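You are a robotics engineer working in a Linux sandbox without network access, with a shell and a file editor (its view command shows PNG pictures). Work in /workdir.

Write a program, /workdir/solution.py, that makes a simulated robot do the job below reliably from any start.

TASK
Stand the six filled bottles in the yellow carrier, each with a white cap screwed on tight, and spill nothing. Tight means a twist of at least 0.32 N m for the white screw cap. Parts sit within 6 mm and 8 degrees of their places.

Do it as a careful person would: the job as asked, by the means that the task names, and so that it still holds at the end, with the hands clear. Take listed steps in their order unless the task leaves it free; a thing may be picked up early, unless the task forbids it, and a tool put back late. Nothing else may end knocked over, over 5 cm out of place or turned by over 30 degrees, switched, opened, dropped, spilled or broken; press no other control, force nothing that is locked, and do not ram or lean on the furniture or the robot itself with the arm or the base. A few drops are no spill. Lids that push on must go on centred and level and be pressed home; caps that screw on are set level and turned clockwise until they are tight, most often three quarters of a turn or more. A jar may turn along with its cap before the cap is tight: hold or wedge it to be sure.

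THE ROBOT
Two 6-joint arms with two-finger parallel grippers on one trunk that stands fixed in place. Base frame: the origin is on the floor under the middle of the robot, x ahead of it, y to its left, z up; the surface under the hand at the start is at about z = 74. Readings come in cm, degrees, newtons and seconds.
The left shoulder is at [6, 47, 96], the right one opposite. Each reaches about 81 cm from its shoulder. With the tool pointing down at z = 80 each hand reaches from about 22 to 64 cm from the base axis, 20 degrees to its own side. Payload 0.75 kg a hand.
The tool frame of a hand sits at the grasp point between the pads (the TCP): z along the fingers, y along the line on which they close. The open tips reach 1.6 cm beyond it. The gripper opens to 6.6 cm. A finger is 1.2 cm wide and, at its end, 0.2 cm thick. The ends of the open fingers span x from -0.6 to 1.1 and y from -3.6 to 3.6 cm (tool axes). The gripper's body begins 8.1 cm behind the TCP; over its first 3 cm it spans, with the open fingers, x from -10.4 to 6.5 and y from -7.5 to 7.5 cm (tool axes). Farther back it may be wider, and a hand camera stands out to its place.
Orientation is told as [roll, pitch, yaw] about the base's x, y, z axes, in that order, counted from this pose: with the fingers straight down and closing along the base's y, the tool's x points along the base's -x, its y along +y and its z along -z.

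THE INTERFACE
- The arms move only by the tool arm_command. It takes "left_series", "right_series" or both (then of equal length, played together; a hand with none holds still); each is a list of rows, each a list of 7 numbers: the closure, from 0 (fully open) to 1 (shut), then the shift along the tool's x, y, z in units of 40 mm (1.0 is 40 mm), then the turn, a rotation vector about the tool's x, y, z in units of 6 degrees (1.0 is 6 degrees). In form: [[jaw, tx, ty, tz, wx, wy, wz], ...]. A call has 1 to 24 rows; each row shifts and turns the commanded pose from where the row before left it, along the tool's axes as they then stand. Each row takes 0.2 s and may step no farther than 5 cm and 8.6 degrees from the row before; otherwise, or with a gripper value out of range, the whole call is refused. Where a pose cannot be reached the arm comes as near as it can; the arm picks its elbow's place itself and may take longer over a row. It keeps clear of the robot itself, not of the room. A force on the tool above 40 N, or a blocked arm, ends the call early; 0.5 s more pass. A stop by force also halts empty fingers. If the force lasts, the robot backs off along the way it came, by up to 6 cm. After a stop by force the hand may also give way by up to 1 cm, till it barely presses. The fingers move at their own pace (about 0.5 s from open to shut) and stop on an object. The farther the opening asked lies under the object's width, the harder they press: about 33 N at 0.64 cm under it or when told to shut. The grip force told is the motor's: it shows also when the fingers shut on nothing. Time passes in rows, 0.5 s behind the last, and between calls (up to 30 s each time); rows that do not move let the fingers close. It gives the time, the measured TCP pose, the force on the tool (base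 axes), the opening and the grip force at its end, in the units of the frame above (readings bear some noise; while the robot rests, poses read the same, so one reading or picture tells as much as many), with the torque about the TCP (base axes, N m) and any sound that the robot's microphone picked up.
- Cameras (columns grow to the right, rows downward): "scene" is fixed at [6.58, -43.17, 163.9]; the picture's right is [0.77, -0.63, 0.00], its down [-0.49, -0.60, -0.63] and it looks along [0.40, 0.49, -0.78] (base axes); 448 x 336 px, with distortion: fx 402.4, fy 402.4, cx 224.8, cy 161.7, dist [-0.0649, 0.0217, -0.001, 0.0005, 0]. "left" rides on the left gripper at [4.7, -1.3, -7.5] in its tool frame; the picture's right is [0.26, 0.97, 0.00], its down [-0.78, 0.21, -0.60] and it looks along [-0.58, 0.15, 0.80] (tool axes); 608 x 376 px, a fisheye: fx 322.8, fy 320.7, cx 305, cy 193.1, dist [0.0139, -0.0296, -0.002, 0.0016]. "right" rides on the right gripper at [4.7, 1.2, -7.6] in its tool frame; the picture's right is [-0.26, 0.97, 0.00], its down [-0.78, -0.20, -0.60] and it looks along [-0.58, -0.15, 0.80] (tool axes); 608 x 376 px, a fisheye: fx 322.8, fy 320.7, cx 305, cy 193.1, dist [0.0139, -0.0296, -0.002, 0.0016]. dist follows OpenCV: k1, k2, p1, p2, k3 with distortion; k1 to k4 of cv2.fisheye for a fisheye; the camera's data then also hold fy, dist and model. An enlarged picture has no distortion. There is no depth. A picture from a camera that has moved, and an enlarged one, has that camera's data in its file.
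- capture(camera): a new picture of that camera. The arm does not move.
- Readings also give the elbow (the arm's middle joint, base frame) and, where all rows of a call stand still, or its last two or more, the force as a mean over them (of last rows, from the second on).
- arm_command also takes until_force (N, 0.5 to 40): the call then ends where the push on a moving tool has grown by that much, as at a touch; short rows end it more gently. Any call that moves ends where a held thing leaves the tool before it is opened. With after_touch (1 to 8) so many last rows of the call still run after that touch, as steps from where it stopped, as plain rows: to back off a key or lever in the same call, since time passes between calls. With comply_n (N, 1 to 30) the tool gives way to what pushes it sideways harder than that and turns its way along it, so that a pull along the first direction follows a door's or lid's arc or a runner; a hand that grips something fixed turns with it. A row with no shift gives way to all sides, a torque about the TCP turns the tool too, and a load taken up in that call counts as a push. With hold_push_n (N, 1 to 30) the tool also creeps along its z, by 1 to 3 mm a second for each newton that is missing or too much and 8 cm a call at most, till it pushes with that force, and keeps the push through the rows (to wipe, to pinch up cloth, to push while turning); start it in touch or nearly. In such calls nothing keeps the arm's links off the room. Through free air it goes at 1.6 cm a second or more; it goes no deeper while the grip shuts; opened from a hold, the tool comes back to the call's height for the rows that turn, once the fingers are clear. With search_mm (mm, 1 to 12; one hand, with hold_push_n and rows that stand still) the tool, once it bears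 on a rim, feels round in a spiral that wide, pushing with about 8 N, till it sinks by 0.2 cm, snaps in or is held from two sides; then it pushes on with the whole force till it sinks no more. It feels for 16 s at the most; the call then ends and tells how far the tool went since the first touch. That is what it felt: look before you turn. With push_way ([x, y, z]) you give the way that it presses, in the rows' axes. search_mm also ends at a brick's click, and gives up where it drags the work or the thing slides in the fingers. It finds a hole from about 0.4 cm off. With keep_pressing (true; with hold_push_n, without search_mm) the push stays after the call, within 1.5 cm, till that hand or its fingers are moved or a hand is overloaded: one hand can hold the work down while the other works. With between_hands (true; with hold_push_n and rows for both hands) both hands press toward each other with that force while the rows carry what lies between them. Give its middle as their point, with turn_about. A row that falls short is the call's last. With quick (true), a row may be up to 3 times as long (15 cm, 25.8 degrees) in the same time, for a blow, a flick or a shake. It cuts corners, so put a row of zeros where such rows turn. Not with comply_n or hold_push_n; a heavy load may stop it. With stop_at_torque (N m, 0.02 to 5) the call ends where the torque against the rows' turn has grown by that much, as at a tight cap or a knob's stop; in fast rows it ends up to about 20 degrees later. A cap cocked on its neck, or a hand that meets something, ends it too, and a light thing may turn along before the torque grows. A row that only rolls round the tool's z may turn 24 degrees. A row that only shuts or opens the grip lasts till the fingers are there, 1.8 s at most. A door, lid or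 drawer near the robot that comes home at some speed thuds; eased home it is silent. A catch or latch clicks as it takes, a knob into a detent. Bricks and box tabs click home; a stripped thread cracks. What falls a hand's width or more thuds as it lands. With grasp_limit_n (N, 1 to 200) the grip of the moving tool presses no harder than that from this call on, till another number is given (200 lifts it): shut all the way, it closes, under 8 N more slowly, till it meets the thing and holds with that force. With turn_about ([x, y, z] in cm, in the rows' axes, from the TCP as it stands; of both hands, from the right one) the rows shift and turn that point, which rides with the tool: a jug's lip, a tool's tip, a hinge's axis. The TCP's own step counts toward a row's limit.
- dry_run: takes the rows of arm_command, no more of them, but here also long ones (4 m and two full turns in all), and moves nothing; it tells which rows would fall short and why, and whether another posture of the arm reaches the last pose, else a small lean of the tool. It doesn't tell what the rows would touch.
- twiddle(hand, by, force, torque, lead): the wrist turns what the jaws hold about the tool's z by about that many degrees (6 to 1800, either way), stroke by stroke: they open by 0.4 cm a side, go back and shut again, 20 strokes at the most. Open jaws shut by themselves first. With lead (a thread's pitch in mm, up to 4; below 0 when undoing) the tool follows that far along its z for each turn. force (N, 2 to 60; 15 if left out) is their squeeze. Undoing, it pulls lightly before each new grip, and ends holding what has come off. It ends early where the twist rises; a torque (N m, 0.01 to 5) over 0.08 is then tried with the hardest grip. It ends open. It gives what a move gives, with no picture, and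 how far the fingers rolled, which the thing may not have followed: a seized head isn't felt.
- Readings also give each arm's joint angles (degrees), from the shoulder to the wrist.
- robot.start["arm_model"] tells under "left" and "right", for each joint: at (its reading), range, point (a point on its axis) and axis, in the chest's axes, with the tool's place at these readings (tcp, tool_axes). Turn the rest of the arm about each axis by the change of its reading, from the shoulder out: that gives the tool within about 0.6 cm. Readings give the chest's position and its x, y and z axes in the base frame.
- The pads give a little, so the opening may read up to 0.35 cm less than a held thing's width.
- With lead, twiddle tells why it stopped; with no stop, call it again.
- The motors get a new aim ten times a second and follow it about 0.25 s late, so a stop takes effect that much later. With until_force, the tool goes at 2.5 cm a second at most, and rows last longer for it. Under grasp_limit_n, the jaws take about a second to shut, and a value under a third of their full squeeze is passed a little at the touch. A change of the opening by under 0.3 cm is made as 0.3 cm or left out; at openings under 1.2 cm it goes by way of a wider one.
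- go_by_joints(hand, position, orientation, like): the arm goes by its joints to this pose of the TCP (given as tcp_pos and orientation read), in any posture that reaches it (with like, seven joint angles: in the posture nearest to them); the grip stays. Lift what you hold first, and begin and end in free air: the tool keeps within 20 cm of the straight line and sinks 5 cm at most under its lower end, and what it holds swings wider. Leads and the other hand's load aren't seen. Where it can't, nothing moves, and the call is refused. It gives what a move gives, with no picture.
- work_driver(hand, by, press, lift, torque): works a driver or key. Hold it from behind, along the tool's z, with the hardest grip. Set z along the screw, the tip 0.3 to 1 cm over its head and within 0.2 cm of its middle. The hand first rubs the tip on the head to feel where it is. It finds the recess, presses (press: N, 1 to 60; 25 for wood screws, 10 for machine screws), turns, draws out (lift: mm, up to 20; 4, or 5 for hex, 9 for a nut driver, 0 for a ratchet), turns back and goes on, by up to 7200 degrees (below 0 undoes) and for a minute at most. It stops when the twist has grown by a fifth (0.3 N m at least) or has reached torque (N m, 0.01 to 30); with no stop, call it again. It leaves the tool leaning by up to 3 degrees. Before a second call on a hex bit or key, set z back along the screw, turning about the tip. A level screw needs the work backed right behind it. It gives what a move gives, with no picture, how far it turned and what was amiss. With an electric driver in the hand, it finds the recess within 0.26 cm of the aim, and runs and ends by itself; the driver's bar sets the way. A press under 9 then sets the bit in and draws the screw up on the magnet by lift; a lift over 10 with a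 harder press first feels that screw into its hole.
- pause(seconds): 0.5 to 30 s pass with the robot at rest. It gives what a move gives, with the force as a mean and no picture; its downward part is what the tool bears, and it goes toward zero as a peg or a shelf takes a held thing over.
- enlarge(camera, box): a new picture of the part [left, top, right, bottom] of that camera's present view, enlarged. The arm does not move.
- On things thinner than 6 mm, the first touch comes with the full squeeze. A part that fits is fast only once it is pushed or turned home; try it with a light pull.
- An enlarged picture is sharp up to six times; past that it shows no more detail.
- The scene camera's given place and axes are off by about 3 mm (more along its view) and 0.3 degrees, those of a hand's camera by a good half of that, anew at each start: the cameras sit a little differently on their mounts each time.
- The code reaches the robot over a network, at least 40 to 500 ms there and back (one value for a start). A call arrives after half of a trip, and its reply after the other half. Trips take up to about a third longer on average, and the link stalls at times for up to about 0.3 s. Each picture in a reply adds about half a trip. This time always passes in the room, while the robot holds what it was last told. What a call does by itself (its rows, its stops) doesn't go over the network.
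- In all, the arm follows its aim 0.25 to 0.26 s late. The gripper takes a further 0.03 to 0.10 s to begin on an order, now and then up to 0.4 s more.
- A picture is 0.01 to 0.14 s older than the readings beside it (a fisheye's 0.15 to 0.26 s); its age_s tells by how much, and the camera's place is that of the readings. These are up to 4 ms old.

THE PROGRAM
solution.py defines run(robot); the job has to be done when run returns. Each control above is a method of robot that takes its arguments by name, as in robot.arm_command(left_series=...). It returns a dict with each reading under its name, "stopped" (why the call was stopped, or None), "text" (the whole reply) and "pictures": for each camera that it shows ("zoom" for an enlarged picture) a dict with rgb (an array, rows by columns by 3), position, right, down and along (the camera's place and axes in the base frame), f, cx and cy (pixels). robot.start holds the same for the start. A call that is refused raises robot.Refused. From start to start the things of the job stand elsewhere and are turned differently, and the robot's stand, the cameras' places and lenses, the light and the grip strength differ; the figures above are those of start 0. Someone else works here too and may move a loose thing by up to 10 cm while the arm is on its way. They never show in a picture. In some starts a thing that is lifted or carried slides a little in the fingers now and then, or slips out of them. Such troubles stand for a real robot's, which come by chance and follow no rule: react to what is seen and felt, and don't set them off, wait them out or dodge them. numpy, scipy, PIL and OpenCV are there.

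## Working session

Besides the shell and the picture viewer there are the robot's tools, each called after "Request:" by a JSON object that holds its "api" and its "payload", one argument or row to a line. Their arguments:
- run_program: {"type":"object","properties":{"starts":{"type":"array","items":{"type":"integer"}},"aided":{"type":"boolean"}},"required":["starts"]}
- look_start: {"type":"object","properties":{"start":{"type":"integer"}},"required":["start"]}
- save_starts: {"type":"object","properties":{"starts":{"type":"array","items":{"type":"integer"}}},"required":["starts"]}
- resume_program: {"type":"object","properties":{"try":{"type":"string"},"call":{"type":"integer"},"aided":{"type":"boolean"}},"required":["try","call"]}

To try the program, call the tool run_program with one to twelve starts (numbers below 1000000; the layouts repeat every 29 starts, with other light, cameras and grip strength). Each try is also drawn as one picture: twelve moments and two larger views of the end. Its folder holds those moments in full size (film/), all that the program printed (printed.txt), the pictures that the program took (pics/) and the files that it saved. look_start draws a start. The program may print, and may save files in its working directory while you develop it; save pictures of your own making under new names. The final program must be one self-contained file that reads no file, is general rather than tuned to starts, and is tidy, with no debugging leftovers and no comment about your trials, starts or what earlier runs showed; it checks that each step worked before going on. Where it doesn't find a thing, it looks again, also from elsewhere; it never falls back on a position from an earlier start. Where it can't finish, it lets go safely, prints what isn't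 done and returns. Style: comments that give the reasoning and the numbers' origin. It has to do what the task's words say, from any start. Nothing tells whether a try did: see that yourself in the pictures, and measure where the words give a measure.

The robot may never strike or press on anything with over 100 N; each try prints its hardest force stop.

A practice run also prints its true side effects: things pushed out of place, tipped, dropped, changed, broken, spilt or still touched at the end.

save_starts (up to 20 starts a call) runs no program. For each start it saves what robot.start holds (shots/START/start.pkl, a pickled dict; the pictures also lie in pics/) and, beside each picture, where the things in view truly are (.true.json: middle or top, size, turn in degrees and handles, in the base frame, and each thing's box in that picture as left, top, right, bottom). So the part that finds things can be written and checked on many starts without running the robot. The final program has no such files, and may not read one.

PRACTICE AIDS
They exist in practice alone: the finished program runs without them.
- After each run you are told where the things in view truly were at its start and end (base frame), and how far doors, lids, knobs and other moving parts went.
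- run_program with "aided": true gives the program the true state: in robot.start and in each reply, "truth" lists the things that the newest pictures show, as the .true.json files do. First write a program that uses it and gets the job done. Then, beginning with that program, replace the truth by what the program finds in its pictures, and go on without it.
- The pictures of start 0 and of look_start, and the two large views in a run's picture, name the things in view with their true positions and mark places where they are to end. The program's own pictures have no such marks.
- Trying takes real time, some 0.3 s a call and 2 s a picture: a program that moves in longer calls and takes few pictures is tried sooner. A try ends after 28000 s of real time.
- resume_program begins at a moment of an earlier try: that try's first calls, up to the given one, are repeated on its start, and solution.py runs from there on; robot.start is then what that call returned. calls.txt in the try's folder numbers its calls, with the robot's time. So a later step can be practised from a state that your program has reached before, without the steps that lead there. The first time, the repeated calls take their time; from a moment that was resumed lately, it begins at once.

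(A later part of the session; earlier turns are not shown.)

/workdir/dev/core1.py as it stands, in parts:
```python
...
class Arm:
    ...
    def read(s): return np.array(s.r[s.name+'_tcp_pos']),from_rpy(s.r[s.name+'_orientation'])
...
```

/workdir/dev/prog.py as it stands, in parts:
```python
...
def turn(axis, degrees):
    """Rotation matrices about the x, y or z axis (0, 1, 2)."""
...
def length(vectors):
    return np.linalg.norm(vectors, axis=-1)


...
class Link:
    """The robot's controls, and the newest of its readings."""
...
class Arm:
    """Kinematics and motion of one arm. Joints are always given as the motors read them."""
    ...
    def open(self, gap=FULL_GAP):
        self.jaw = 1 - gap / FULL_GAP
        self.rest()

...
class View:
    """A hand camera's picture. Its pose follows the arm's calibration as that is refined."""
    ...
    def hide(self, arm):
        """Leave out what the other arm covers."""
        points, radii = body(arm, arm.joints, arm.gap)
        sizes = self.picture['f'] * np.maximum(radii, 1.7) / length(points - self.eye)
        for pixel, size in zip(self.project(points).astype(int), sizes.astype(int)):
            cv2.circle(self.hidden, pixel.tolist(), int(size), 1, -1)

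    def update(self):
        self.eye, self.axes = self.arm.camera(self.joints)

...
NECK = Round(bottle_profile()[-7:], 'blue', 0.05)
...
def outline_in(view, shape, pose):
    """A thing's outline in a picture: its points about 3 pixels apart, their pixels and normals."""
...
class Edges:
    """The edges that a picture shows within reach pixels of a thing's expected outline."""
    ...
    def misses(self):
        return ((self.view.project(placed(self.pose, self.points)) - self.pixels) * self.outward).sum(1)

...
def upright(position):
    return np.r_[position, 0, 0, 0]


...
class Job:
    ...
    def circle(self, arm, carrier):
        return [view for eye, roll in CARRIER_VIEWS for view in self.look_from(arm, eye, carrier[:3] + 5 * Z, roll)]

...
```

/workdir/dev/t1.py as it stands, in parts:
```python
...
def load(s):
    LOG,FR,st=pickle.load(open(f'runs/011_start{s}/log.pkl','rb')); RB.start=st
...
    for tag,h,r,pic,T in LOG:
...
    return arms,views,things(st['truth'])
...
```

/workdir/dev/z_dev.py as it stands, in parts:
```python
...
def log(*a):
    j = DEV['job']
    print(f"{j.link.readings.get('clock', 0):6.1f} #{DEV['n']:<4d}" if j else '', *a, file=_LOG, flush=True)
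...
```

```bash
cd /workdir; cat dev/z_dev.py; cat dev/mk.sh dev/build.sh; cat dev/t1.py dev/t2.py; ls runs | tail -8; ls runs/012_start3 runs/012_start3/pics | head -60
```

```text
# ======================= development tail (not part of the program)
import pickle, time, sys, traceback, zlib
np.set_printoptions(precision=2, suppress=True, linewidth=220)
DEV = dict(job=None, n=0, pics=[], t0=time.time(), rounds=99, truth=True, count=0, keep=None, last=None)
_LOG = open('log.txt', 'w')
def log(*a):
    j = DEV['job']
    print(f"{j.link.readings.get('clock', 0):6.1f} #{DEV['n']:<4d}" if j else '', *a, file=_LOG, flush=True)
def where(depth=2):
    names = [f.name for f in traceback.extract_stack()[:-depth] if f.name not in ('w', '<module>', '<listcomp>', 'run', 'work', 'step', '_call')]
    return '.'.join(names[-3:])
_call0 = Link.call
def _call(self, control, **k):
    t = time.time(); r = _call0(self, control, **k); DEV['n'] += 1
    if 'truth' in r and control == 'capture': DEV['last'] = r['truth'] if isinstance(r['truth'], list) else r['truth']['things']
    if control == 'arm_command':
        a = [a for a in DEV['job'].arms if a.name + '_series' in k][0]; p, R = a.pose()
        extra = [l for l in r['text'].split('\n') if not l.startswith(('left_', 'right_', 'chest', 'clock', 'left j', 'right j'))]
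        o = {x: v for x, v in k.items() if 'series' not in x}
        log(' ', where(), a.name[0], len(k[a.name + '_series']), o or '', 'p', p, 'z', R[:, 2].round(3), 'q', a.joints.round(1), 'F', a.reading('force'), 'Tz', a.reading('torque')[2], DEV['job'].other(a).reading('torque')[2], 'gap', a.gap, a.reading('grasp_force'), extra or '', f'{time.time()-t:.0f}s')
    return r
Link.call = _call
def gauge(p):
    c, t = DEV['gauge']
    return np.r_[c[:2] + turn(2, c[5])[:2, :2] @ (np.array(p[:2]) - t[:2]), p[2]]
def truths(name, near, n=1):
    T = [t for t in DEV['last'] or [] if t['name'] == name]
    if not T or 'gauge' not in DEV: return 'none'
    t = min(T, key=lambda t: length(gauge(t['centre']) - near))
    return f"{name[-6:]} {gauge(t['centre'])} top {t['foot_top_z'][1]} tilt {t['tilt']} yaw {t['yaw']}"
def peek(tag, near):
    j = DEV['job']
    if 'truth' not in j.link.robot.start or not DEV['truth']: return
    j.link.call('capture', camera='scene')
    log('TRUTH', tag, truths('filled bottle', near - 11.7 * Z), '|', truths('white screw cap', near))
_look0 = Job.look
def _look(self, arm):
    v = _look0(self, arm); tag = where(); v.index = len(DEV['pics'])
    pic = {k: x for k, x in v.picture.items() if k != 'rgb'}
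    DEV['pics'].append(dict(tag=tag, n=DEV['n'], arm=arm.name, pic=pic, readings={k: x for k, x in self.link.readings.items() if k not in ('pictures', 'truth', 'text')}, truth=DEV['last'], world=self.world and dict(vars(self.world)), fits=[]))
    log('LOOK', v.index, tag, arm.name)
    return v
Job.look = _look
_fit0 = fit
def fit(views, shapes, expected, spread, *a, **k):
    pose, sup = _fit0(views, shapes, expected, spread, *a, **k)
    if len(views) == 1:
        name = [n for n, x in globals().items() if x is shapes[0]][0]
        DEV['pics'][views[0].index]['fits'].append((name, np.array(expected), pose, sup))
        log('FIT', where(), name, pose, 'moved', (pose - expected), 'sup', sup, '' if name == 'CARRIER' else truths('white screw cap', pose[:3]) if name.endswith('CAP') else truths('filled bottle', pose[:3] - 11.7 * Z))
    return pose, sup
_check0 = Job.check
def _check(self, view):
    b, s = blueness([view], np.reshape(self.world.bottles, (-1, 3))); log('CHECK', b[s > .2], s[s > .2])
    return _check0(self, view)
Job.check = _check
def dump():
    j = DEV['job']
    pickle.dump(dict(pics=DEV['pics'], cal={a.name: a.calibration for a in j.arms}, eye={a.name: (a.eye, a.eye_axes, a.shoulder) for a in j.arms}, gauge=DEV.get('gauge')), open('log.pkl', 'wb'))
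_stock0 = Job.take_stock
def _stock(self, views, carrier, board):
    _stock0(self, views, carrier, board)
    if 'gauge' not in DEV:
        T = [t for p in DEV['pics'] for t in p['truth'] or [] if t['name'] == 'bottle carrier']
        if T: DEV['gauge'] = carrier.copy(), np.array(T[0]['centre'])
        for a in self.arms: log('CAL', a.name, a.calibration.round(3).tolist())
    log('STOCK', carrier, 'bottles', np.round(self.world.unstowed(), 1).tolist(), 'capped', len(self.capped), 'filled', sorted(map(int, self.filled)), 'caps', np.round(self.world.caps, 1).tolist()); dump()
Job.take_stock = _stock
class Enough(Exception): pass
def wrap(name, after=None):
    f = getattr(Job, name)
    def w(self, *a):
        log('>>', name, *[np.round(getattr(x, k), 1) for x in a for k in ('thing', 'bottle', 'goal') if hasattr(x, k)])
        try: r = f(self, *a)
        except Trouble as t:
            log('TROUBLE', name, t); raise
        if after: after(self, a, r)
        return r
    setattr(Job, name, w)
wrap('take_cap'); wrap('put_cap'); wrap('stow'); wrap('survey'); wrap('cap_bottle')
wrap('carry', lambda j, a, r: peek('carried', a[0].goal))
wrap('hold', lambda j, a, r: peek('held', r))
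wrap('set_cap', lambda j, a, r: peek('set', r[0]))
wrap('screw', lambda j, a, r: peek('screwed', a[1]))
wrap('aim_at_cell', lambda j, a, r: log('AIM', r))
def _after_step(j, a, r):
    DEV['count'] += 1
    if DEV['count'] >= DEV['rounds']: raise Enough
wrap('step', _after_step)
_init0 = Job.__init__
def _init(self, robot):
    _init0(self, robot); DEV['job'] = self
Job.__init__ = _init
_run0 = run
def run(robot):
    try: _run0(robot)
    except Enough: pass
    except Exception: log(traceback.format_exc()); print(traceback.format_exc()[-600:])
    finally:
        dump(); print('filled', len(DEV['job'].filled), 'real', round(time.time() - DEV['t0']))
#!/bin/bash
# usage: mk.sh "python lines to append"
cd /workdir; bash dev/build.sh; cat dev/prog.py dev/z_dev.py > solution.py; echo "$1" >> solution.py; python -m pyflakes solution.py 2>/dev/null | head; python -c "import ast;ast.parse(open('solution.py').read())"
#!/bin/bash
cd /workdir; cat dev/src/[a-y]_*.py > dev/prog.py
import sys,pickle,time; sys.path.insert(0,'dev')
from prog import *
np.set_printoptions(precision=2,suppress=True,linewidth=200)
class RB: pass
def things(T): return T if isinstance(T,list) else T['things']
def load(s):
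    LOG,FR,st=pickle.load(open(f'runs/011_start{s}/log.pkl','rb')); RB.start=st
    link=Link(RB); arms={h:Arm(link,h) for h in ('left','right')}; views=[]
    for tag,h,r,pic,T in LOG:
        link.readings.update(r); v=View(arms[h],pic); v.tag=tag; views.append(v)
    return arms,views,things(st['truth'])
def draw(v,items,k=1):
    im=v.picture['rgb'][:,:,::-1].copy(); im[(v.hidden>0)]=im[(v.hidden>0)]//2+np.array([0,0,60],np.uint8)
    im=cv2.resize(im,None,fx=k,fy=k)
    for sh,pose in items:
        for u in outline_in(v,sh,pose)[1]: cv2.circle(im,tuple(int(a) for a in (u*k+(k-1)/2).round()),0,(0,0,255),-1)
        e=Edges(v,sh,pose,2.5)
        for u,m in zip(e.pixels,e.misses()):
            if abs(m)<1: cv2.circle(im,tuple(int(a) for a in (u*k+(k-1)/2).round()),1,(0,255,0),-1)
    return im
def mont(ims,n,f):
    ims=list(ims)
    while len(ims)%n: ims.append(ims[0]*0)
    cv2.imwrite(f,np.vstack([np.hstack(ims[i:i+n]) for i in range(0,len(ims),n)]))
if __name__=='__main__':
  out={}
  for s in map(int,sys.argv[1:]):
    arms,views,T=load(s); t=time.time()
    c0=spot_carrier([v for v in views if v.tag=='cal'][3::7])
    car,board,sup=calibrate(list(arms.values()),views,c0.copy())
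    tc=[x['centre'] for x in T if x['name']=='bottle carrier'][0]
    print(s,round(time.time()-t),'s',c0[:2]-tc[:2],car[:2]-tc[:2],car[5].round(2),board[:2]-tc[:2]+[5.5,0],board[5].round(2),sup)
    for a in arms.values(): print('    ',a.calibration)
    out[s]=({h:a.calibration for h,a in arms.items()},car,board); pickle.dump(out[s],open(f'dev/cal_{s}.pkl','wb'))
  mont([draw(v,[(CARRIER,car),(BOARD,board)]) for v in views[:12]],3,'dev/a.png')
import sys; sys.path.insert(0,'dev')
from t1 import *
def loadc(s):
    arms,views,T=load(s)
    cal,car,board=pickle.load(open(f'dev/cal_{s}.pkl','rb'))
    for h in arms: arms[h].calibration[:]=cal[h]
    for v in views: v.update()
    return arms,views,T,car,board
if __name__=='__main__':
    arms,views,T,car,board=loadc(int(sys.argv[1]))
    for t in T: print({k:v for k,v in t.items() if k not in('box',)})
    print([ (v.tag,v.arm.name) for v in views])
    mont([cv2.resize(v.picture['rgb'][:,:,::-1],None,fx=.75,fy=.75) for v in views],4,'dev/a.png')
011_start4
011_start5
011_start7
011_start8
012_start1
012_start10
012_start3
012_start7
runs/012_start3:
calls.txt
film
film.png
log.pkl
log.txt
pics
printed.txt
solution.py

runs/012_start3/pics:
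000_left.json
000_left.png
000_right.json
000_right.png
000_scene.json
000_scene.png
006_right.json
006_right.png
010_right.json
010_right.png
015_right.json
015_right.png
021_right.json
021_right.png
025_right.json
025_right.png
029_right.json
029_right.png
035_right.json
035_right.png
040_right.json
040_right.png
044_right.json
044_right.png
047_right.json
047_right.png
052_left.json
052_left.png
056_left.json
056_left.png
061_left.json
061_left.png
067_left.json
067_left.png
071_left.json
071_left.png
075_left.json
075_left.png
080_left.json
080_left.png
085_left.json
085_left.png
088_left.json
088_left.png
092_left.json
092_left.png
099_right.json
099_right.png
111_scene.json
```

```bash
cd /workdir; for s in 1 3 7 10; do echo == $s; grep -E "TROUBLE|FIT.*(NECK|HELD)|TRUTH|LOOK.*set_cap" runs/012_start$s/log.txt | cut -c1-260; done
```

```text
== 1
 189.3 #93   TRUTH carried bottle [45.44 15.31 86.7 ] top 98.4 tilt 0 yaw -94.0 | ew cap [43.35  7.31 75.7 ] top 76.3 tilt 0 yaw -117.0
 238.2 #122  TRUTH held bottle [45.44 15.41 86.7 ] top 98.4 tilt 0 yaw -93.0 | ew cap [43.35  7.31 75.7 ] top 76.3 tilt 0 yaw -117.0
 243.2 #126  LOOK 27 _run_code.cap_bottle.set_cap left
 243.2 #126  FIT _run_code.cap_bottle.set_cap NECK [45.34 15.93 98.4   0.    0.    0.  ] moved [0.04 0.54 0.   0.   0.   0.  ] sup [0.36] bottle [45.44 15.41 86.7 ] top 98.4 tilt 0 yaw -92.0
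 243.2 #126  FIT _run_code.cap_bottle.set_cap HELD_CAP [ 44.7   17.32 103.66   0.     0.     0.  ] moved [-0.11  0.1   0.02  0.    0.    0.  ] sup [0.39] ew cap [ 44.94  17.21 103.  ] top 103.7 tilt 0 yaw 112.0
 255.9 #138  LOOK 28 _run_code.cap_bottle.set_cap left
 255.9 #138  FIT _run_code.cap_bottle.set_cap NECK [44.98 15.94 98.4   0.    0.    0.  ] moved [-0.36  0.01 -0.01  0.    0.    0.  ] sup [0.6] bottle [45.44 15.51 86.7 ] top 98.4 tilt 0 yaw -92.0
 255.9 #138  FIT _run_code.cap_bottle.set_cap HELD_CAP [ 44.31  17.8  103.97   0.     0.     0.  ] moved [-0.11  0.06  0.03  0.    0.    0.  ] sup [0.37] ew cap [ 44.64  17.71 103.3 ] top 104.0 tilt 1 yaw 111.0
 267.1 #148  LOOK 29 _run_code.cap_bottle.set_cap left
 267.1 #148  FIT _run_code.cap_bottle.set_cap NECK [44.98 15.96 98.39  0.    0.    0.  ] moved [-0.    0.02 -0.01  0.    0.    0.  ] sup [0.56] bottle [45.44 15.51 86.7 ] top 98.4 tilt 0 yaw -92.0
 267.1 #148  FIT _run_code.cap_bottle.set_cap HELD_CAP [ 44.2   18.11 103.93   0.     0.     0.  ] moved [-0.13  0.1   0.04  0.    0.    0.  ] sup [0.35] ew cap [ 44.54  18.01 103.3 ] top 104.0 tilt 1 yaw 111.0
 274.9 #154  TROUBLE set_cap the cap does not go onto the neck
 290.0 #159  TROUBLE cap_bottle the cap does not go onto the neck
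 290.0 #159  TROUBLE step the cap does not go onto the neck
 326.8 #187  TROUBLE put_cap a bottle is not where it was
 326.8 #187  TROUBLE step a bottle is not where it was
 365.3 #215  TROUBLE put_cap a bottle is not where it was
 365.3 #215  TROUBLE step a bottle is not where it was
== 3
 191.7 #88   TRUTH carried bottle [33.19 -5.93 86.7 ] top 98.4 tilt 0 yaw -156.0 | ew cap [ 34.96 -12.04  75.7 ] top 76.3 tilt 0 yaw -126.0
 237.0 #115  TRUTH held bottle [33.29 -6.03 86.7 ] top 98.4 tilt 0 yaw -156.0 | ew cap [ 34.96 -12.04  75.7 ] top 76.3 tilt 0 yaw -126.0
 242.7 #119  LOOK 26 _run_code.cap_bottle.set_cap right
 242.7 #119  FIT _run_code.cap_bottle.set_cap NECK [32.65 -6.15 98.41  0.    0.    0.  ] moved [-0.63 -0.31  0.01  0.    0.    0.  ] sup [0.35] bottle [33.29 -6.03 86.7 ] top 98.4 tilt 0 yaw -156.0
 242.7 #119  FIT _run_code.cap_bottle.set_cap HELD_CAP [ 31.63  -6.62 103.8    0.     0.     0.  ] moved [0.05 0.05 0.04 0.   0.   0.  ] sup [0.7] ew cap [ 31.69  -6.62 103.1 ] top 103.8 tilt 0 yaw -88.0
 254.1 #128  LOOK 27 _run_code.cap_bottle.set_cap right
 254.1 #128  FIT _run_code.cap_bottle.set_cap NECK [32.91 -6.09 98.4   0.    0.    0.  ] moved [ 0.26  0.05 -0.01  0.    0.    0.  ] sup [0.63] bottle [33.29 -6.13 86.7 ] top 98.4 tilt 0 yaw -156.0
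 254.1 #128  FIT _run_code.cap_bottle.set_cap HELD_CAP [ 30.94  -7.15 104.     0.     0.     0.  ] moved [0.04 0.03 0.05 0.   0.   0.  ] sup [0.97] ew cap [ 30.98  -7.12 103.3 ] top 104.0 tilt 0 yaw -88.0
 267.9 #140  LOOK 28 _run_code.cap_bottle.set_cap right
 267.9 #140  FIT _run_code.cap_bottle.set_cap NECK [32.92 -6.13 98.39  0.    0.    0.  ] moved [ 0.02 -0.04 -0.01  0.    0.    0.  ] sup [0.52] bottle [33.29 -6.13 86.7 ] top 98.4 tilt 0 yaw -156.0
 267.9 #140  FIT _run_code.cap_bottle.set_cap HELD_CAP [ 31.19  -7.11 103.95   0.     0.     0.  ] moved [0.03 0.03 0.04 0.   0.   0.  ] sup [0.89] ew cap [ 31.18  -7.12 103.3 ] top 104.0 tilt 0 yaw -88.0
 275.6 #145  TROUBLE set_cap the cap does not go onto the neck
 294.2 #151  TROUBLE cap_bottle the cap does not go onto the neck
 294.2 #151  TROUBLE step the cap does not go onto the neck
== 7
 193.9 #89   TRUTH carried bottle [42.42 19.38 86.7 ] top 98.4 tilt 0 yaw 92.0 | ew cap [35.71 22.67 75.7 ] top 76.3 tilt 0 yaw -107.0
 244.8 #119  TRUTH held bottle [42.32 19.38 86.7 ] top 98.4 tilt 0 yaw 92.0 | ew cap [35.71 22.67 75.7 ] top 76.3 tilt 0 yaw -107.0
 249.8 #123  LOOK 26 _run_code.cap_bottle.set_cap left
 249.8 #123  FIT _run_code.cap_bottle.set_cap NECK [42.26 19.79 98.4   0.    0.    0.  ] moved [-0.07  0.45  0.    0.    0.    0.  ] sup [0.36] bottle [42.42 19.38 86.7 ] top 98.4 tilt 0 yaw 92.0
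 249.8 #123  FIT _run_code.cap_bottle.set_cap HELD_CAP [ 41.7   21.06 103.75   0.     0.     0.  ] moved [ 0.06 -0.07 -0.01  0.    0.    0.  ] sup [0.21] ew cap [ 41.82  20.98 103.1 ] top 103.7 tilt 0 yaw 83.0
 260.6 #131  LOOK 27 _run_code.cap_bottle.set_cap left
 260.6 #131  FIT _run_code.cap_bottle.set_cap NECK [42.02 19.67 98.4   0.    0.    0.  ] moved [-0.24 -0.12 -0.    0.    0.    0.  ] sup [0.52] bottle [42.42 19.38 86.7 ] top 98.4 tilt 0 yaw 92.0
 260.6 #131  FIT _run_code.cap_bottle.set_cap HELD_CAP [ 41.6   21.55 103.76   0.     0.     0.  ] moved [ 0.05 -0.09  0.    0.    0.    0.  ] sup [0.3] ew cap [ 41.62  21.48 103.1 ] top 103.8 tilt 0 yaw 83.0
 271.2 #139  LOOK 28 _run_code.cap_bottle.set_cap left
 271.2 #139  FIT _run_code.cap_bottle.set_cap NECK [42.02 19.64 98.39  0.    0.    0.  ] moved [-0.01 -0.02 -0.01  0.    0.    0.  ] sup [0.62] bottle [42.42 19.38 86.7 ] top 98.4 tilt 0 yaw 92.0
 271.2 #139  FIT _run_code.cap_bottle.set_cap HELD_CAP [ 41.51  21.39 104.07   0.     0.     0.  ] moved [ 0.05 -0.1  -0.    0.    0.    0.  ] sup [0.26] ew cap [ 41.62  21.38 103.4 ] top 104.1 tilt 0 yaw 83.0
 279.0 #144  TROUBLE set_cap the cap does not go onto the neck
 294.6 #149  TROUBLE cap_bottle the cap does not go onto the neck
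 294.6 #149  TROUBLE step the cap does not go onto the neck
== 10
 208.7 #91   TRUTH carried bottle [45.84 16.58 86.7 ] top 98.4 tilt 0 yaw 0.0 | ew cap [39.76 13.24 75.7 ] top 76.3 tilt 0 yaw 85.0
 260.8 #118  TRUTH held bottle [45.84 16.58 86.7 ] top 98.4 tilt 0 yaw 1.0 | ew cap [39.76 13.24 75.7 ] top 76.3 tilt 0 yaw 85.0
 266.4 #122  LOOK 27 _run_code.cap_bottle.set_cap left
 266.4 #122  FIT _run_code.cap_bottle.set_cap NECK [45.58 16.8  98.4   0.    0.    0.  ] moved [-0.23  0.24 -0.    0.    0.    0.  ] sup [0.36] bottle [45.94 16.58 86.7 ] top 98.4 tilt 0 yaw 1.0
 266.4 #122  FIT _run_code.cap_bottle.set_cap HELD_CAP [ 44.99  18.56 103.87   0.     0.     0.  ] moved [-0.05 -0.08  0.04  0.    0.    0.  ] sup [0.42] ew cap [ 45.13  18.68 103.2 ] top 103.9 tilt 0 yaw 138.0
 281.3 #133  LOOK 28 _run_code.cap_bottle.set_cap left
 281.3 #133  FIT _run_code.cap_bottle.set_cap NECK [45.6  16.88 98.39  0.    0.    0.  ] moved [ 0.02  0.08 -0.    0.    0.    0.  ] sup [0.44] bottle [45.94 16.58 86.7 ] top 98.4 tilt 0 yaw 1.0
 281.3 #133  FIT _run_code.cap_bottle.set_cap HELD_CAP [ 44.62  18.55 103.85   0.     0.     0.  ] moved [-0.08 -0.02  0.02  0.    0.    0.  ] sup [0.39] ew cap [ 44.83  18.67 103.2 ] top 103.9 tilt 0 yaw 138.0
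 294.9 #143  LOOK 29 _run_code.cap_bottle.set_cap left
 294.9 #143  FIT _run_code.cap_bottle.set_cap NECK [45.58 16.9  98.39  0.    0.    0.  ] moved [-0.02  0.02 -0.01  0.    0.    0.  ] sup [0.52] bottle [45.94 16.68 86.7 ] top 98.4 tilt 0 yaw 1.0
 294.9 #143  FIT _run_code.cap_bottle.set_cap HELD_CAP [ 44.96  18.77 103.94   0.     0.     0.  ] moved [-0.01  0.04  0.06  0.    0.    0.  ] sup [0.49] ew cap [ 45.03  18.77 103.3 ] top 104.0 tilt 0 yaw 138.0
 304.5 #149  TROUBLE set_cap the cap does not go onto the neck
 320.6 #154  TROUBLE cap_bottle the cap does not go onto the neck
 320.6 #154  TROUBLE step the cap does not go onto the neck
 370.9 #186  TROUBLE put_cap the left arm was stopped: stopped in row 1 (left hand): the held thing left the tool; the commanded pose is now the measured one
 370.9 #186  TROUBLE step the left arm was stopped: stopped in row 1 (left hand): the held thing left the tool; the commanded pose is now the measured one
 473.9 #248  TRUTH held bottle [45.84 16.68 86.7 ] top 98.4 tilt 0 yaw 1.0 | ew cap [39.76 13.24 75.7 ] top 76.3 tilt 0 yaw 85.0
 479.7 #252  LOOK 51 _run_code.cap_bottle.set_cap left
 479.7 #252  FIT _run_code.cap_bottle.set_cap NECK [45.41 16.91 98.4   0.    0.    0.  ] moved [-0.41  0.3  -0.    0.    0.    0.  ] sup [0.36] bottle [45.84 16.68 86.7 ] top 98.4 tilt 0 yaw 1.0
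 479.7 #252  FIT _run_code.cap_bottle.set_cap HELD_CAP [ 45.11  18.62 103.9    0.     0.     0.  ] moved [ 0.01 -0.02  0.04  0.    0.    0.  ] sup [0.4] ew cap [ 45.23  18.68 103.2 ] top 103.9 tilt 1 yaw 138.0
 491.4 #260  LOOK 52 _run_code.cap_bottle.set_cap left
 491.4 #260  FIT _run_code.cap_bottle.set_cap NECK [45.18 16.97 98.4   0.    0.    0.  ] moved [-0.23  0.06  0.    0.    0.    0.  ] sup [0.4] bottle [45.74 16.78 86.7 ] top 98.4 tilt 0 yaw 2.0
 491.4 #260  FIT _run_code.cap_bottle.set_cap HELD_CAP [ 44.76  18.84 103.97   0.     0.     0.  ] moved [ 0.01 -0.02  0.05  0.    0.    0.  ] sup [0.41] ew cap [ 44.83  18.97 103.3 ] top 104.0 tilt 0 yaw 138.0
 504.1 #269  LOOK 53 _run_code.cap_bottle.set_cap left
 504.1 #269  FIT _run_code.cap_bottle.set_cap NECK [45.2  17.   98.39  0.    0.    0.  ] moved [ 0.03  0.03 -0.01  0.    0.    0.  ] sup [0.48] bottle [45.64 16.78 86.8 ] top 98.5 tilt 0 yaw 2.0
 504.1 #269  FIT _run_code.cap_bottle.set_cap HELD_CAP [ 44.38  18.88 103.81   0.     0.     0.  ] moved [ 0.   -0.02  0.02  0.    0.    0.  ] sup [0.44] ew cap [ 44.53  18.97 103.1 ] top 103.8 tilt 1 yaw 138.0
 512.9 #274  TROUBLE set_cap the cap does not go onto the neck
 528.9 #279  TROUBLE cap_bottle the cap does not go onto the neck
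 528.9 #279  TROUBLE step the cap does not go onto the neck
```

```bash
cd /workdir; cat > dev/lg.py <<'EOF'
"""load a run's log.pkl -> arms, views"""
import sys,pickle,time,glob; sys.path.insert(0,'dev')
from prog import *
import prog
np.set_printoptions(precision=2,suppress=True,linewidth=200)
class RB: pass
class Run:
    def __init__(s,d):
        s.d=d if '/' in d else 'runs/'+d
        L=pickle.load(open(s.d+'/log.pkl','rb')); s.L=L; s.pics=L['pics']
        s.link=Link.__new__(Link); s.link.readings={}
        s.arms={}
        for h in ('right','left'):
            a=Arm.__new__(Arm); a.link,a.name=s.link,h; a.sign=1 if h=='right' else -1
            a.eye,a.eye_axes,a.shoulder=L['eye'][h]; a.calibration=L['cal'][h].copy(); a.jaw=0; a.came_from=np.zeros(6)
            s.arms[h]=a
    def view(s,i):
        p=s.pics[i]; s.link.readings.update(p['readings']); pic=dict(p['pic'])
        pic['rgb']=cv2.imread(f"{s.d}/pics/{p['n']:03d}_{p['arm']}.png")[:,:,::-1].copy()
        a=s.arms[p['arm']]; v=View(a,pic); v.hide(s.arms['left' if p['arm']=='right' else 'right']); v.rec=p; v.index=i
        return v
    def gauge(s,p):
        c,t=s.L['gauge']; return np.r_[c[:2]+turn(2,c[5])[:2,:2]@(np.array(p[:2])-t[:2]),p[2]]
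    def truth(s,i,name,near):
        T=[t for t in s.pics[i]['truth'] if t['name']==name]
        t=min(T,key=lambda t:length(s.gauge(t['centre'])-near)); return s.gauge(t['centre']),t
def draw(v,items,k=1,box=None,mask=True):
    im=v.picture['rgb'][:,:,::-1].copy()
    if mask: im[(v.hidden>0)]=im[(v.hidden>0)]//2+np.array([0,0,60],np.uint8)
    im=cv2.resize(im,None,fx=k,fy=k,interpolation=cv2.INTER_CUBIC)
    for it in items:
        sh,pose=it[:2]; col=it[2] if len(it)>2 else (0,0,255)
        for u in outline_in(v,sh,pose)[1]: cv2.circle(im,tuple(int(a) for a in (u*k+(k-1)/2).round()),0 if k<2 else 1,col,-1)
        if len(it)<3:
            e=Edges(v,sh,pose,2.5)
            for u,m in zip(e.pixels,e.misses()):
                if abs(m)<1: cv2.circle(im,tuple(int(a) for a in (u*k+(k-1)/2).round()),1,(0,255,0),-1)
    if box: im=im[box[1]*k:box[3]*k,box[0]*k:box[2]*k]
    return im
def mont(ims,n,f='dev/a.png'):
    ims=list(ims)
    while len(ims)%n: ims.append(ims[0]*0)
    cv2.imwrite(f,np.vstack([np.hstack(ims[i:i+n]) for i in range(0,len(ims),n)]))
EOF
cat > /tmp/a.py <<'EOF'
import sys; sys.path.insert(0,'dev')
from lg import *
ims=[]
for s,i in ((1,27),(3,26),(7,26),(10,27)):
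    R=Run(f'012_start{s}'); v=R.view(i); f=v.rec['fits'][0]
    t=R.truth(i,'filled bottle',f[2][:3]-11.7*Z)[0]+11.7*Z
    ims.append(draw(v,[(NECK,upright(t),(0,255,255)),(NECK,f[2],(0,0,255))],2,(130,60,480,376),False))
mont(ims,2)
EOF
python /tmp/a.py
```

```text
[ WARN:0@0.367] global loadsave.cpp:275 findDecoder imread_('runs/012_start3/pics/119_right.png'): can't open/read file: check file path/integrity
Traceback (most recent call last):
  File "/tmp/a.py", line 5, in <module>
    R=Run(f'012_start{s}'); v=R.view(i); f=v.rec['fits'][0]
                              ~~~~~~^^^
  File "/workdir/dev/lg.py", line 19, in view
    pic['rgb']=cv2.imread(f"{s.d}/pics/{p['n']:03d}_{p['arm']}.png")[:,:,::-1].copy()
               ~~~~~~~~~~~~~~~~~~~~~~~~~~~~~~~~~~~~~~~~~~~~~~~~~~~~~^^^^^^^^^^
TypeError: 'NoneType' object is not subscriptable
```

View /workdir/dev/a.png

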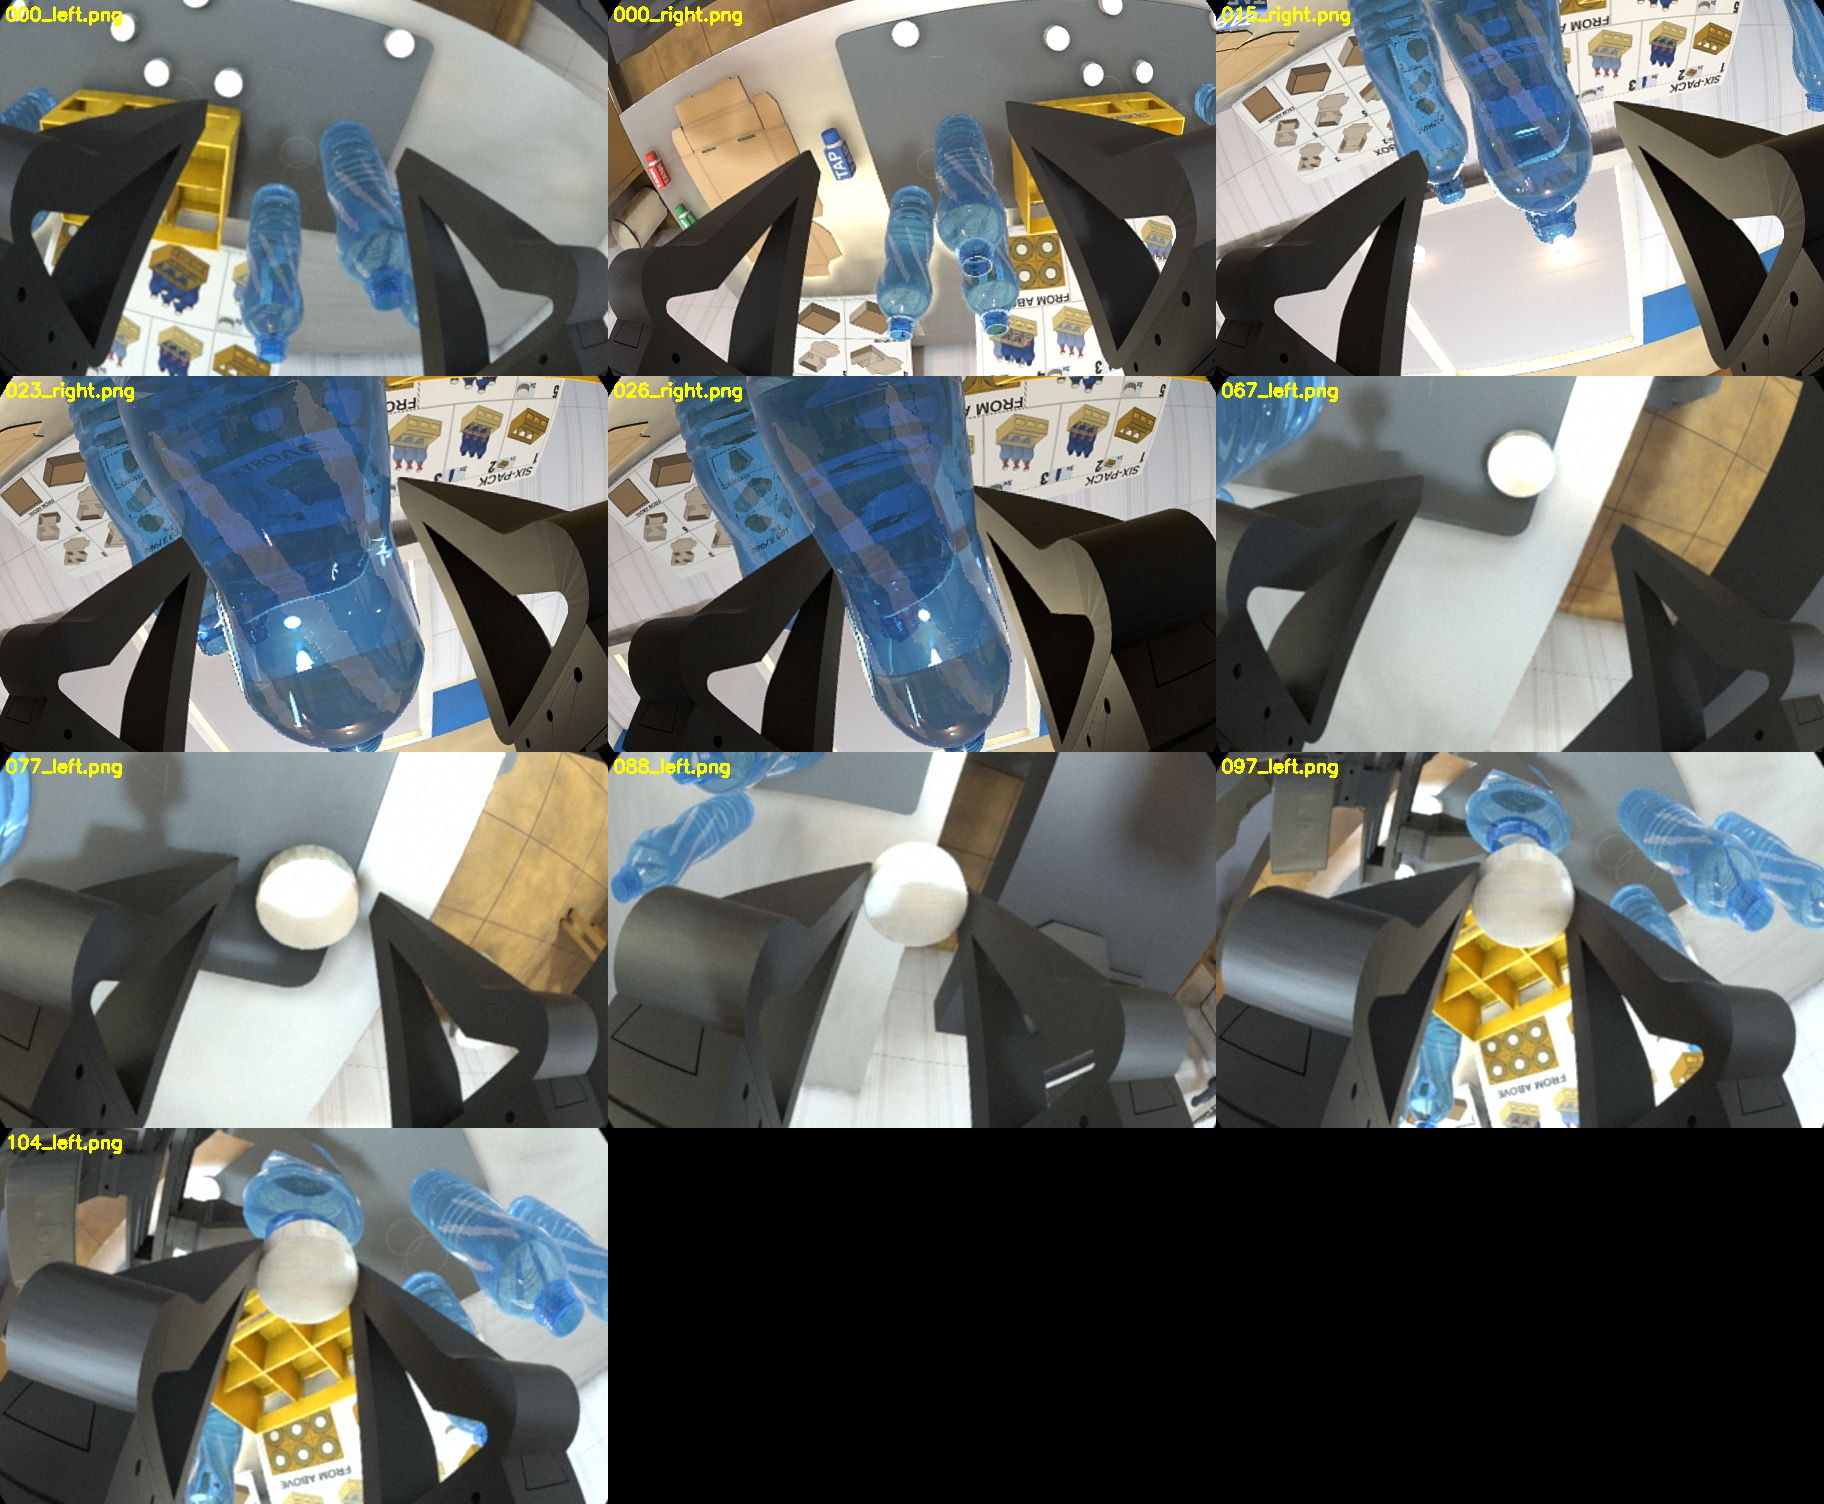

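```bash
cd /workdir; ls runs/012_start3/pics/*.png | xargs -n1 basename | tr '\n' ' '; echo; grep LOOK runs/012_start3/log.txt | awk '{printf "%s:%s ", $2,$4}'; echo; sed -n 1,12p runs/012_start3/calls.txt | cut -c1-150; cat runs/012_start3/pics/006_right.json | head -c 600
```

```text
000_left.png 000_right.png 000_scene.png 006_right.png 010_right.png 015_right.png 021_right.png 025_right.png 029_right.png 035_right.png 040_right.png 044_right.png 047_right.png 052_left.png 056_left.png 061_left.png 067_left.png 071_left.png 075_left.png 080_left.png 085_left.png 088_left.png 092_left.png 099_right.png 111_scene.png 117_right.png 120_right.png 129_left.png 134_left.png 137_left.png 141_scene.png 145_right.png 155_right.png 168_right.png 186_right.png 189_right.png 192_right.png 197_left.png 200_left.png 203_left.png 207_right.png 211_right.png 
#5:0 #8:1 #12:2 #16:3 #19:4 #22:5 #26:6 #30:7 #33:8 #36:9 #40:10 #43:11 #47:12 #51:13 #54:14 #57:15 #61:16 #65:17 #68:18 #71:19 #77:20 #93:21 #96:22 #104:23 #108:24 #111:25 #119:26 #128:27 #140:28 #156:29 #159:30 #162:31 #166:32 #169:33 #172:34 #176:35 #179:36 
1 3.6 s arm_command
2 6.1 s arm_command
3 9.5 s arm_command
4 10.7 s pause
5 10.8 s capture
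6 13.6 s arm_command
7 14.8 s pause
8 14.9 s capture
9 20.5 s arm_command
10 23.4 s arm_command
11 24.5 s pause
12 24.6 s capture
{"position": [22.43, -4.98, 113.17], "right": [-0.1922, 0.9813, -0.0088], "down": [0.6586, 0.1356, 0.7402], "along": [0.7276, 0.1365, -0.6724], "f": 322.8, "cx": 305.0, "cy": 193.1, "fy": 320.7, "dist": [0.0139, -0.0296, -0.002, 0.0016], "model": "fisheye", "age_s": 0.203}
```

```bash
cd /workdir; python - <<'EOF'
import re
s=open('dev/lg.py').read()
s=s.replace("""cv2.imread(f"{s.d}/pics/{p['n']:03d}_{p['arm']}.png")""","cv2.imread(s.files[i])")
s=s.replace("s.arms={}","s.arms={}; import os; s.files=sorted([f for f in glob.glob(s.d+'/pics/*t.png') if not os.path.basename(f).startswith('000_')],key=lambda f:int(os.path.basename(f).split('_')[0]))")
open('dev/lg.py','w').write(s)
EOF
python /tmp/a.py
```

```text
(no output)
```

View /workdir/dev/a.png

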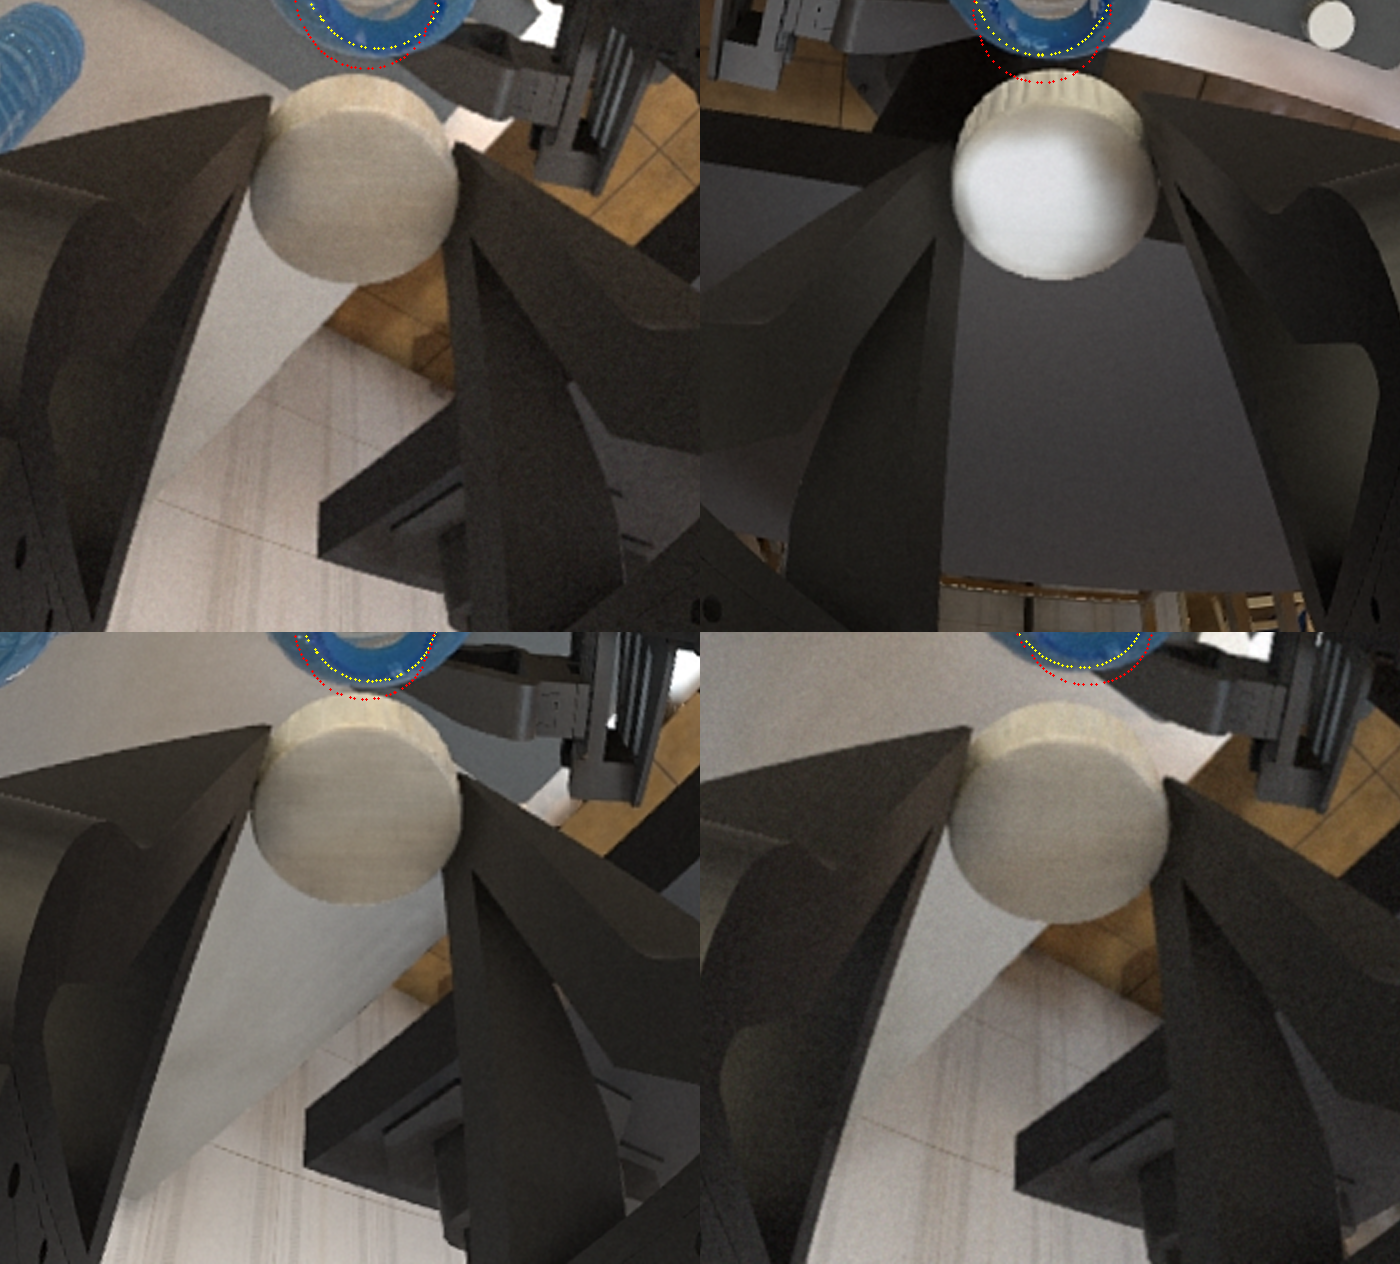

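```bash
cd /workdir; cat > /tmp/a.py <<'EOF'
import sys; sys.path.insert(0,'dev')
from lg import *
ims=[]
for s,i in ((1,27),(3,26),(7,26),(10,27)):
    R=Run(f'012_start{s}'); v=R.view(i); f=v.rec['fits'][0]
    t=R.truth(i,'filled bottle',f[2][:3]-11.7*Z)[0]+11.7*Z
    ims.append(draw(v,[(NECK,upright(t),(0,255,255))],4,(220,0,410,130),False))
mont(ims,2)
EOF
python /tmp/a.py
```

```text
(no output)
```

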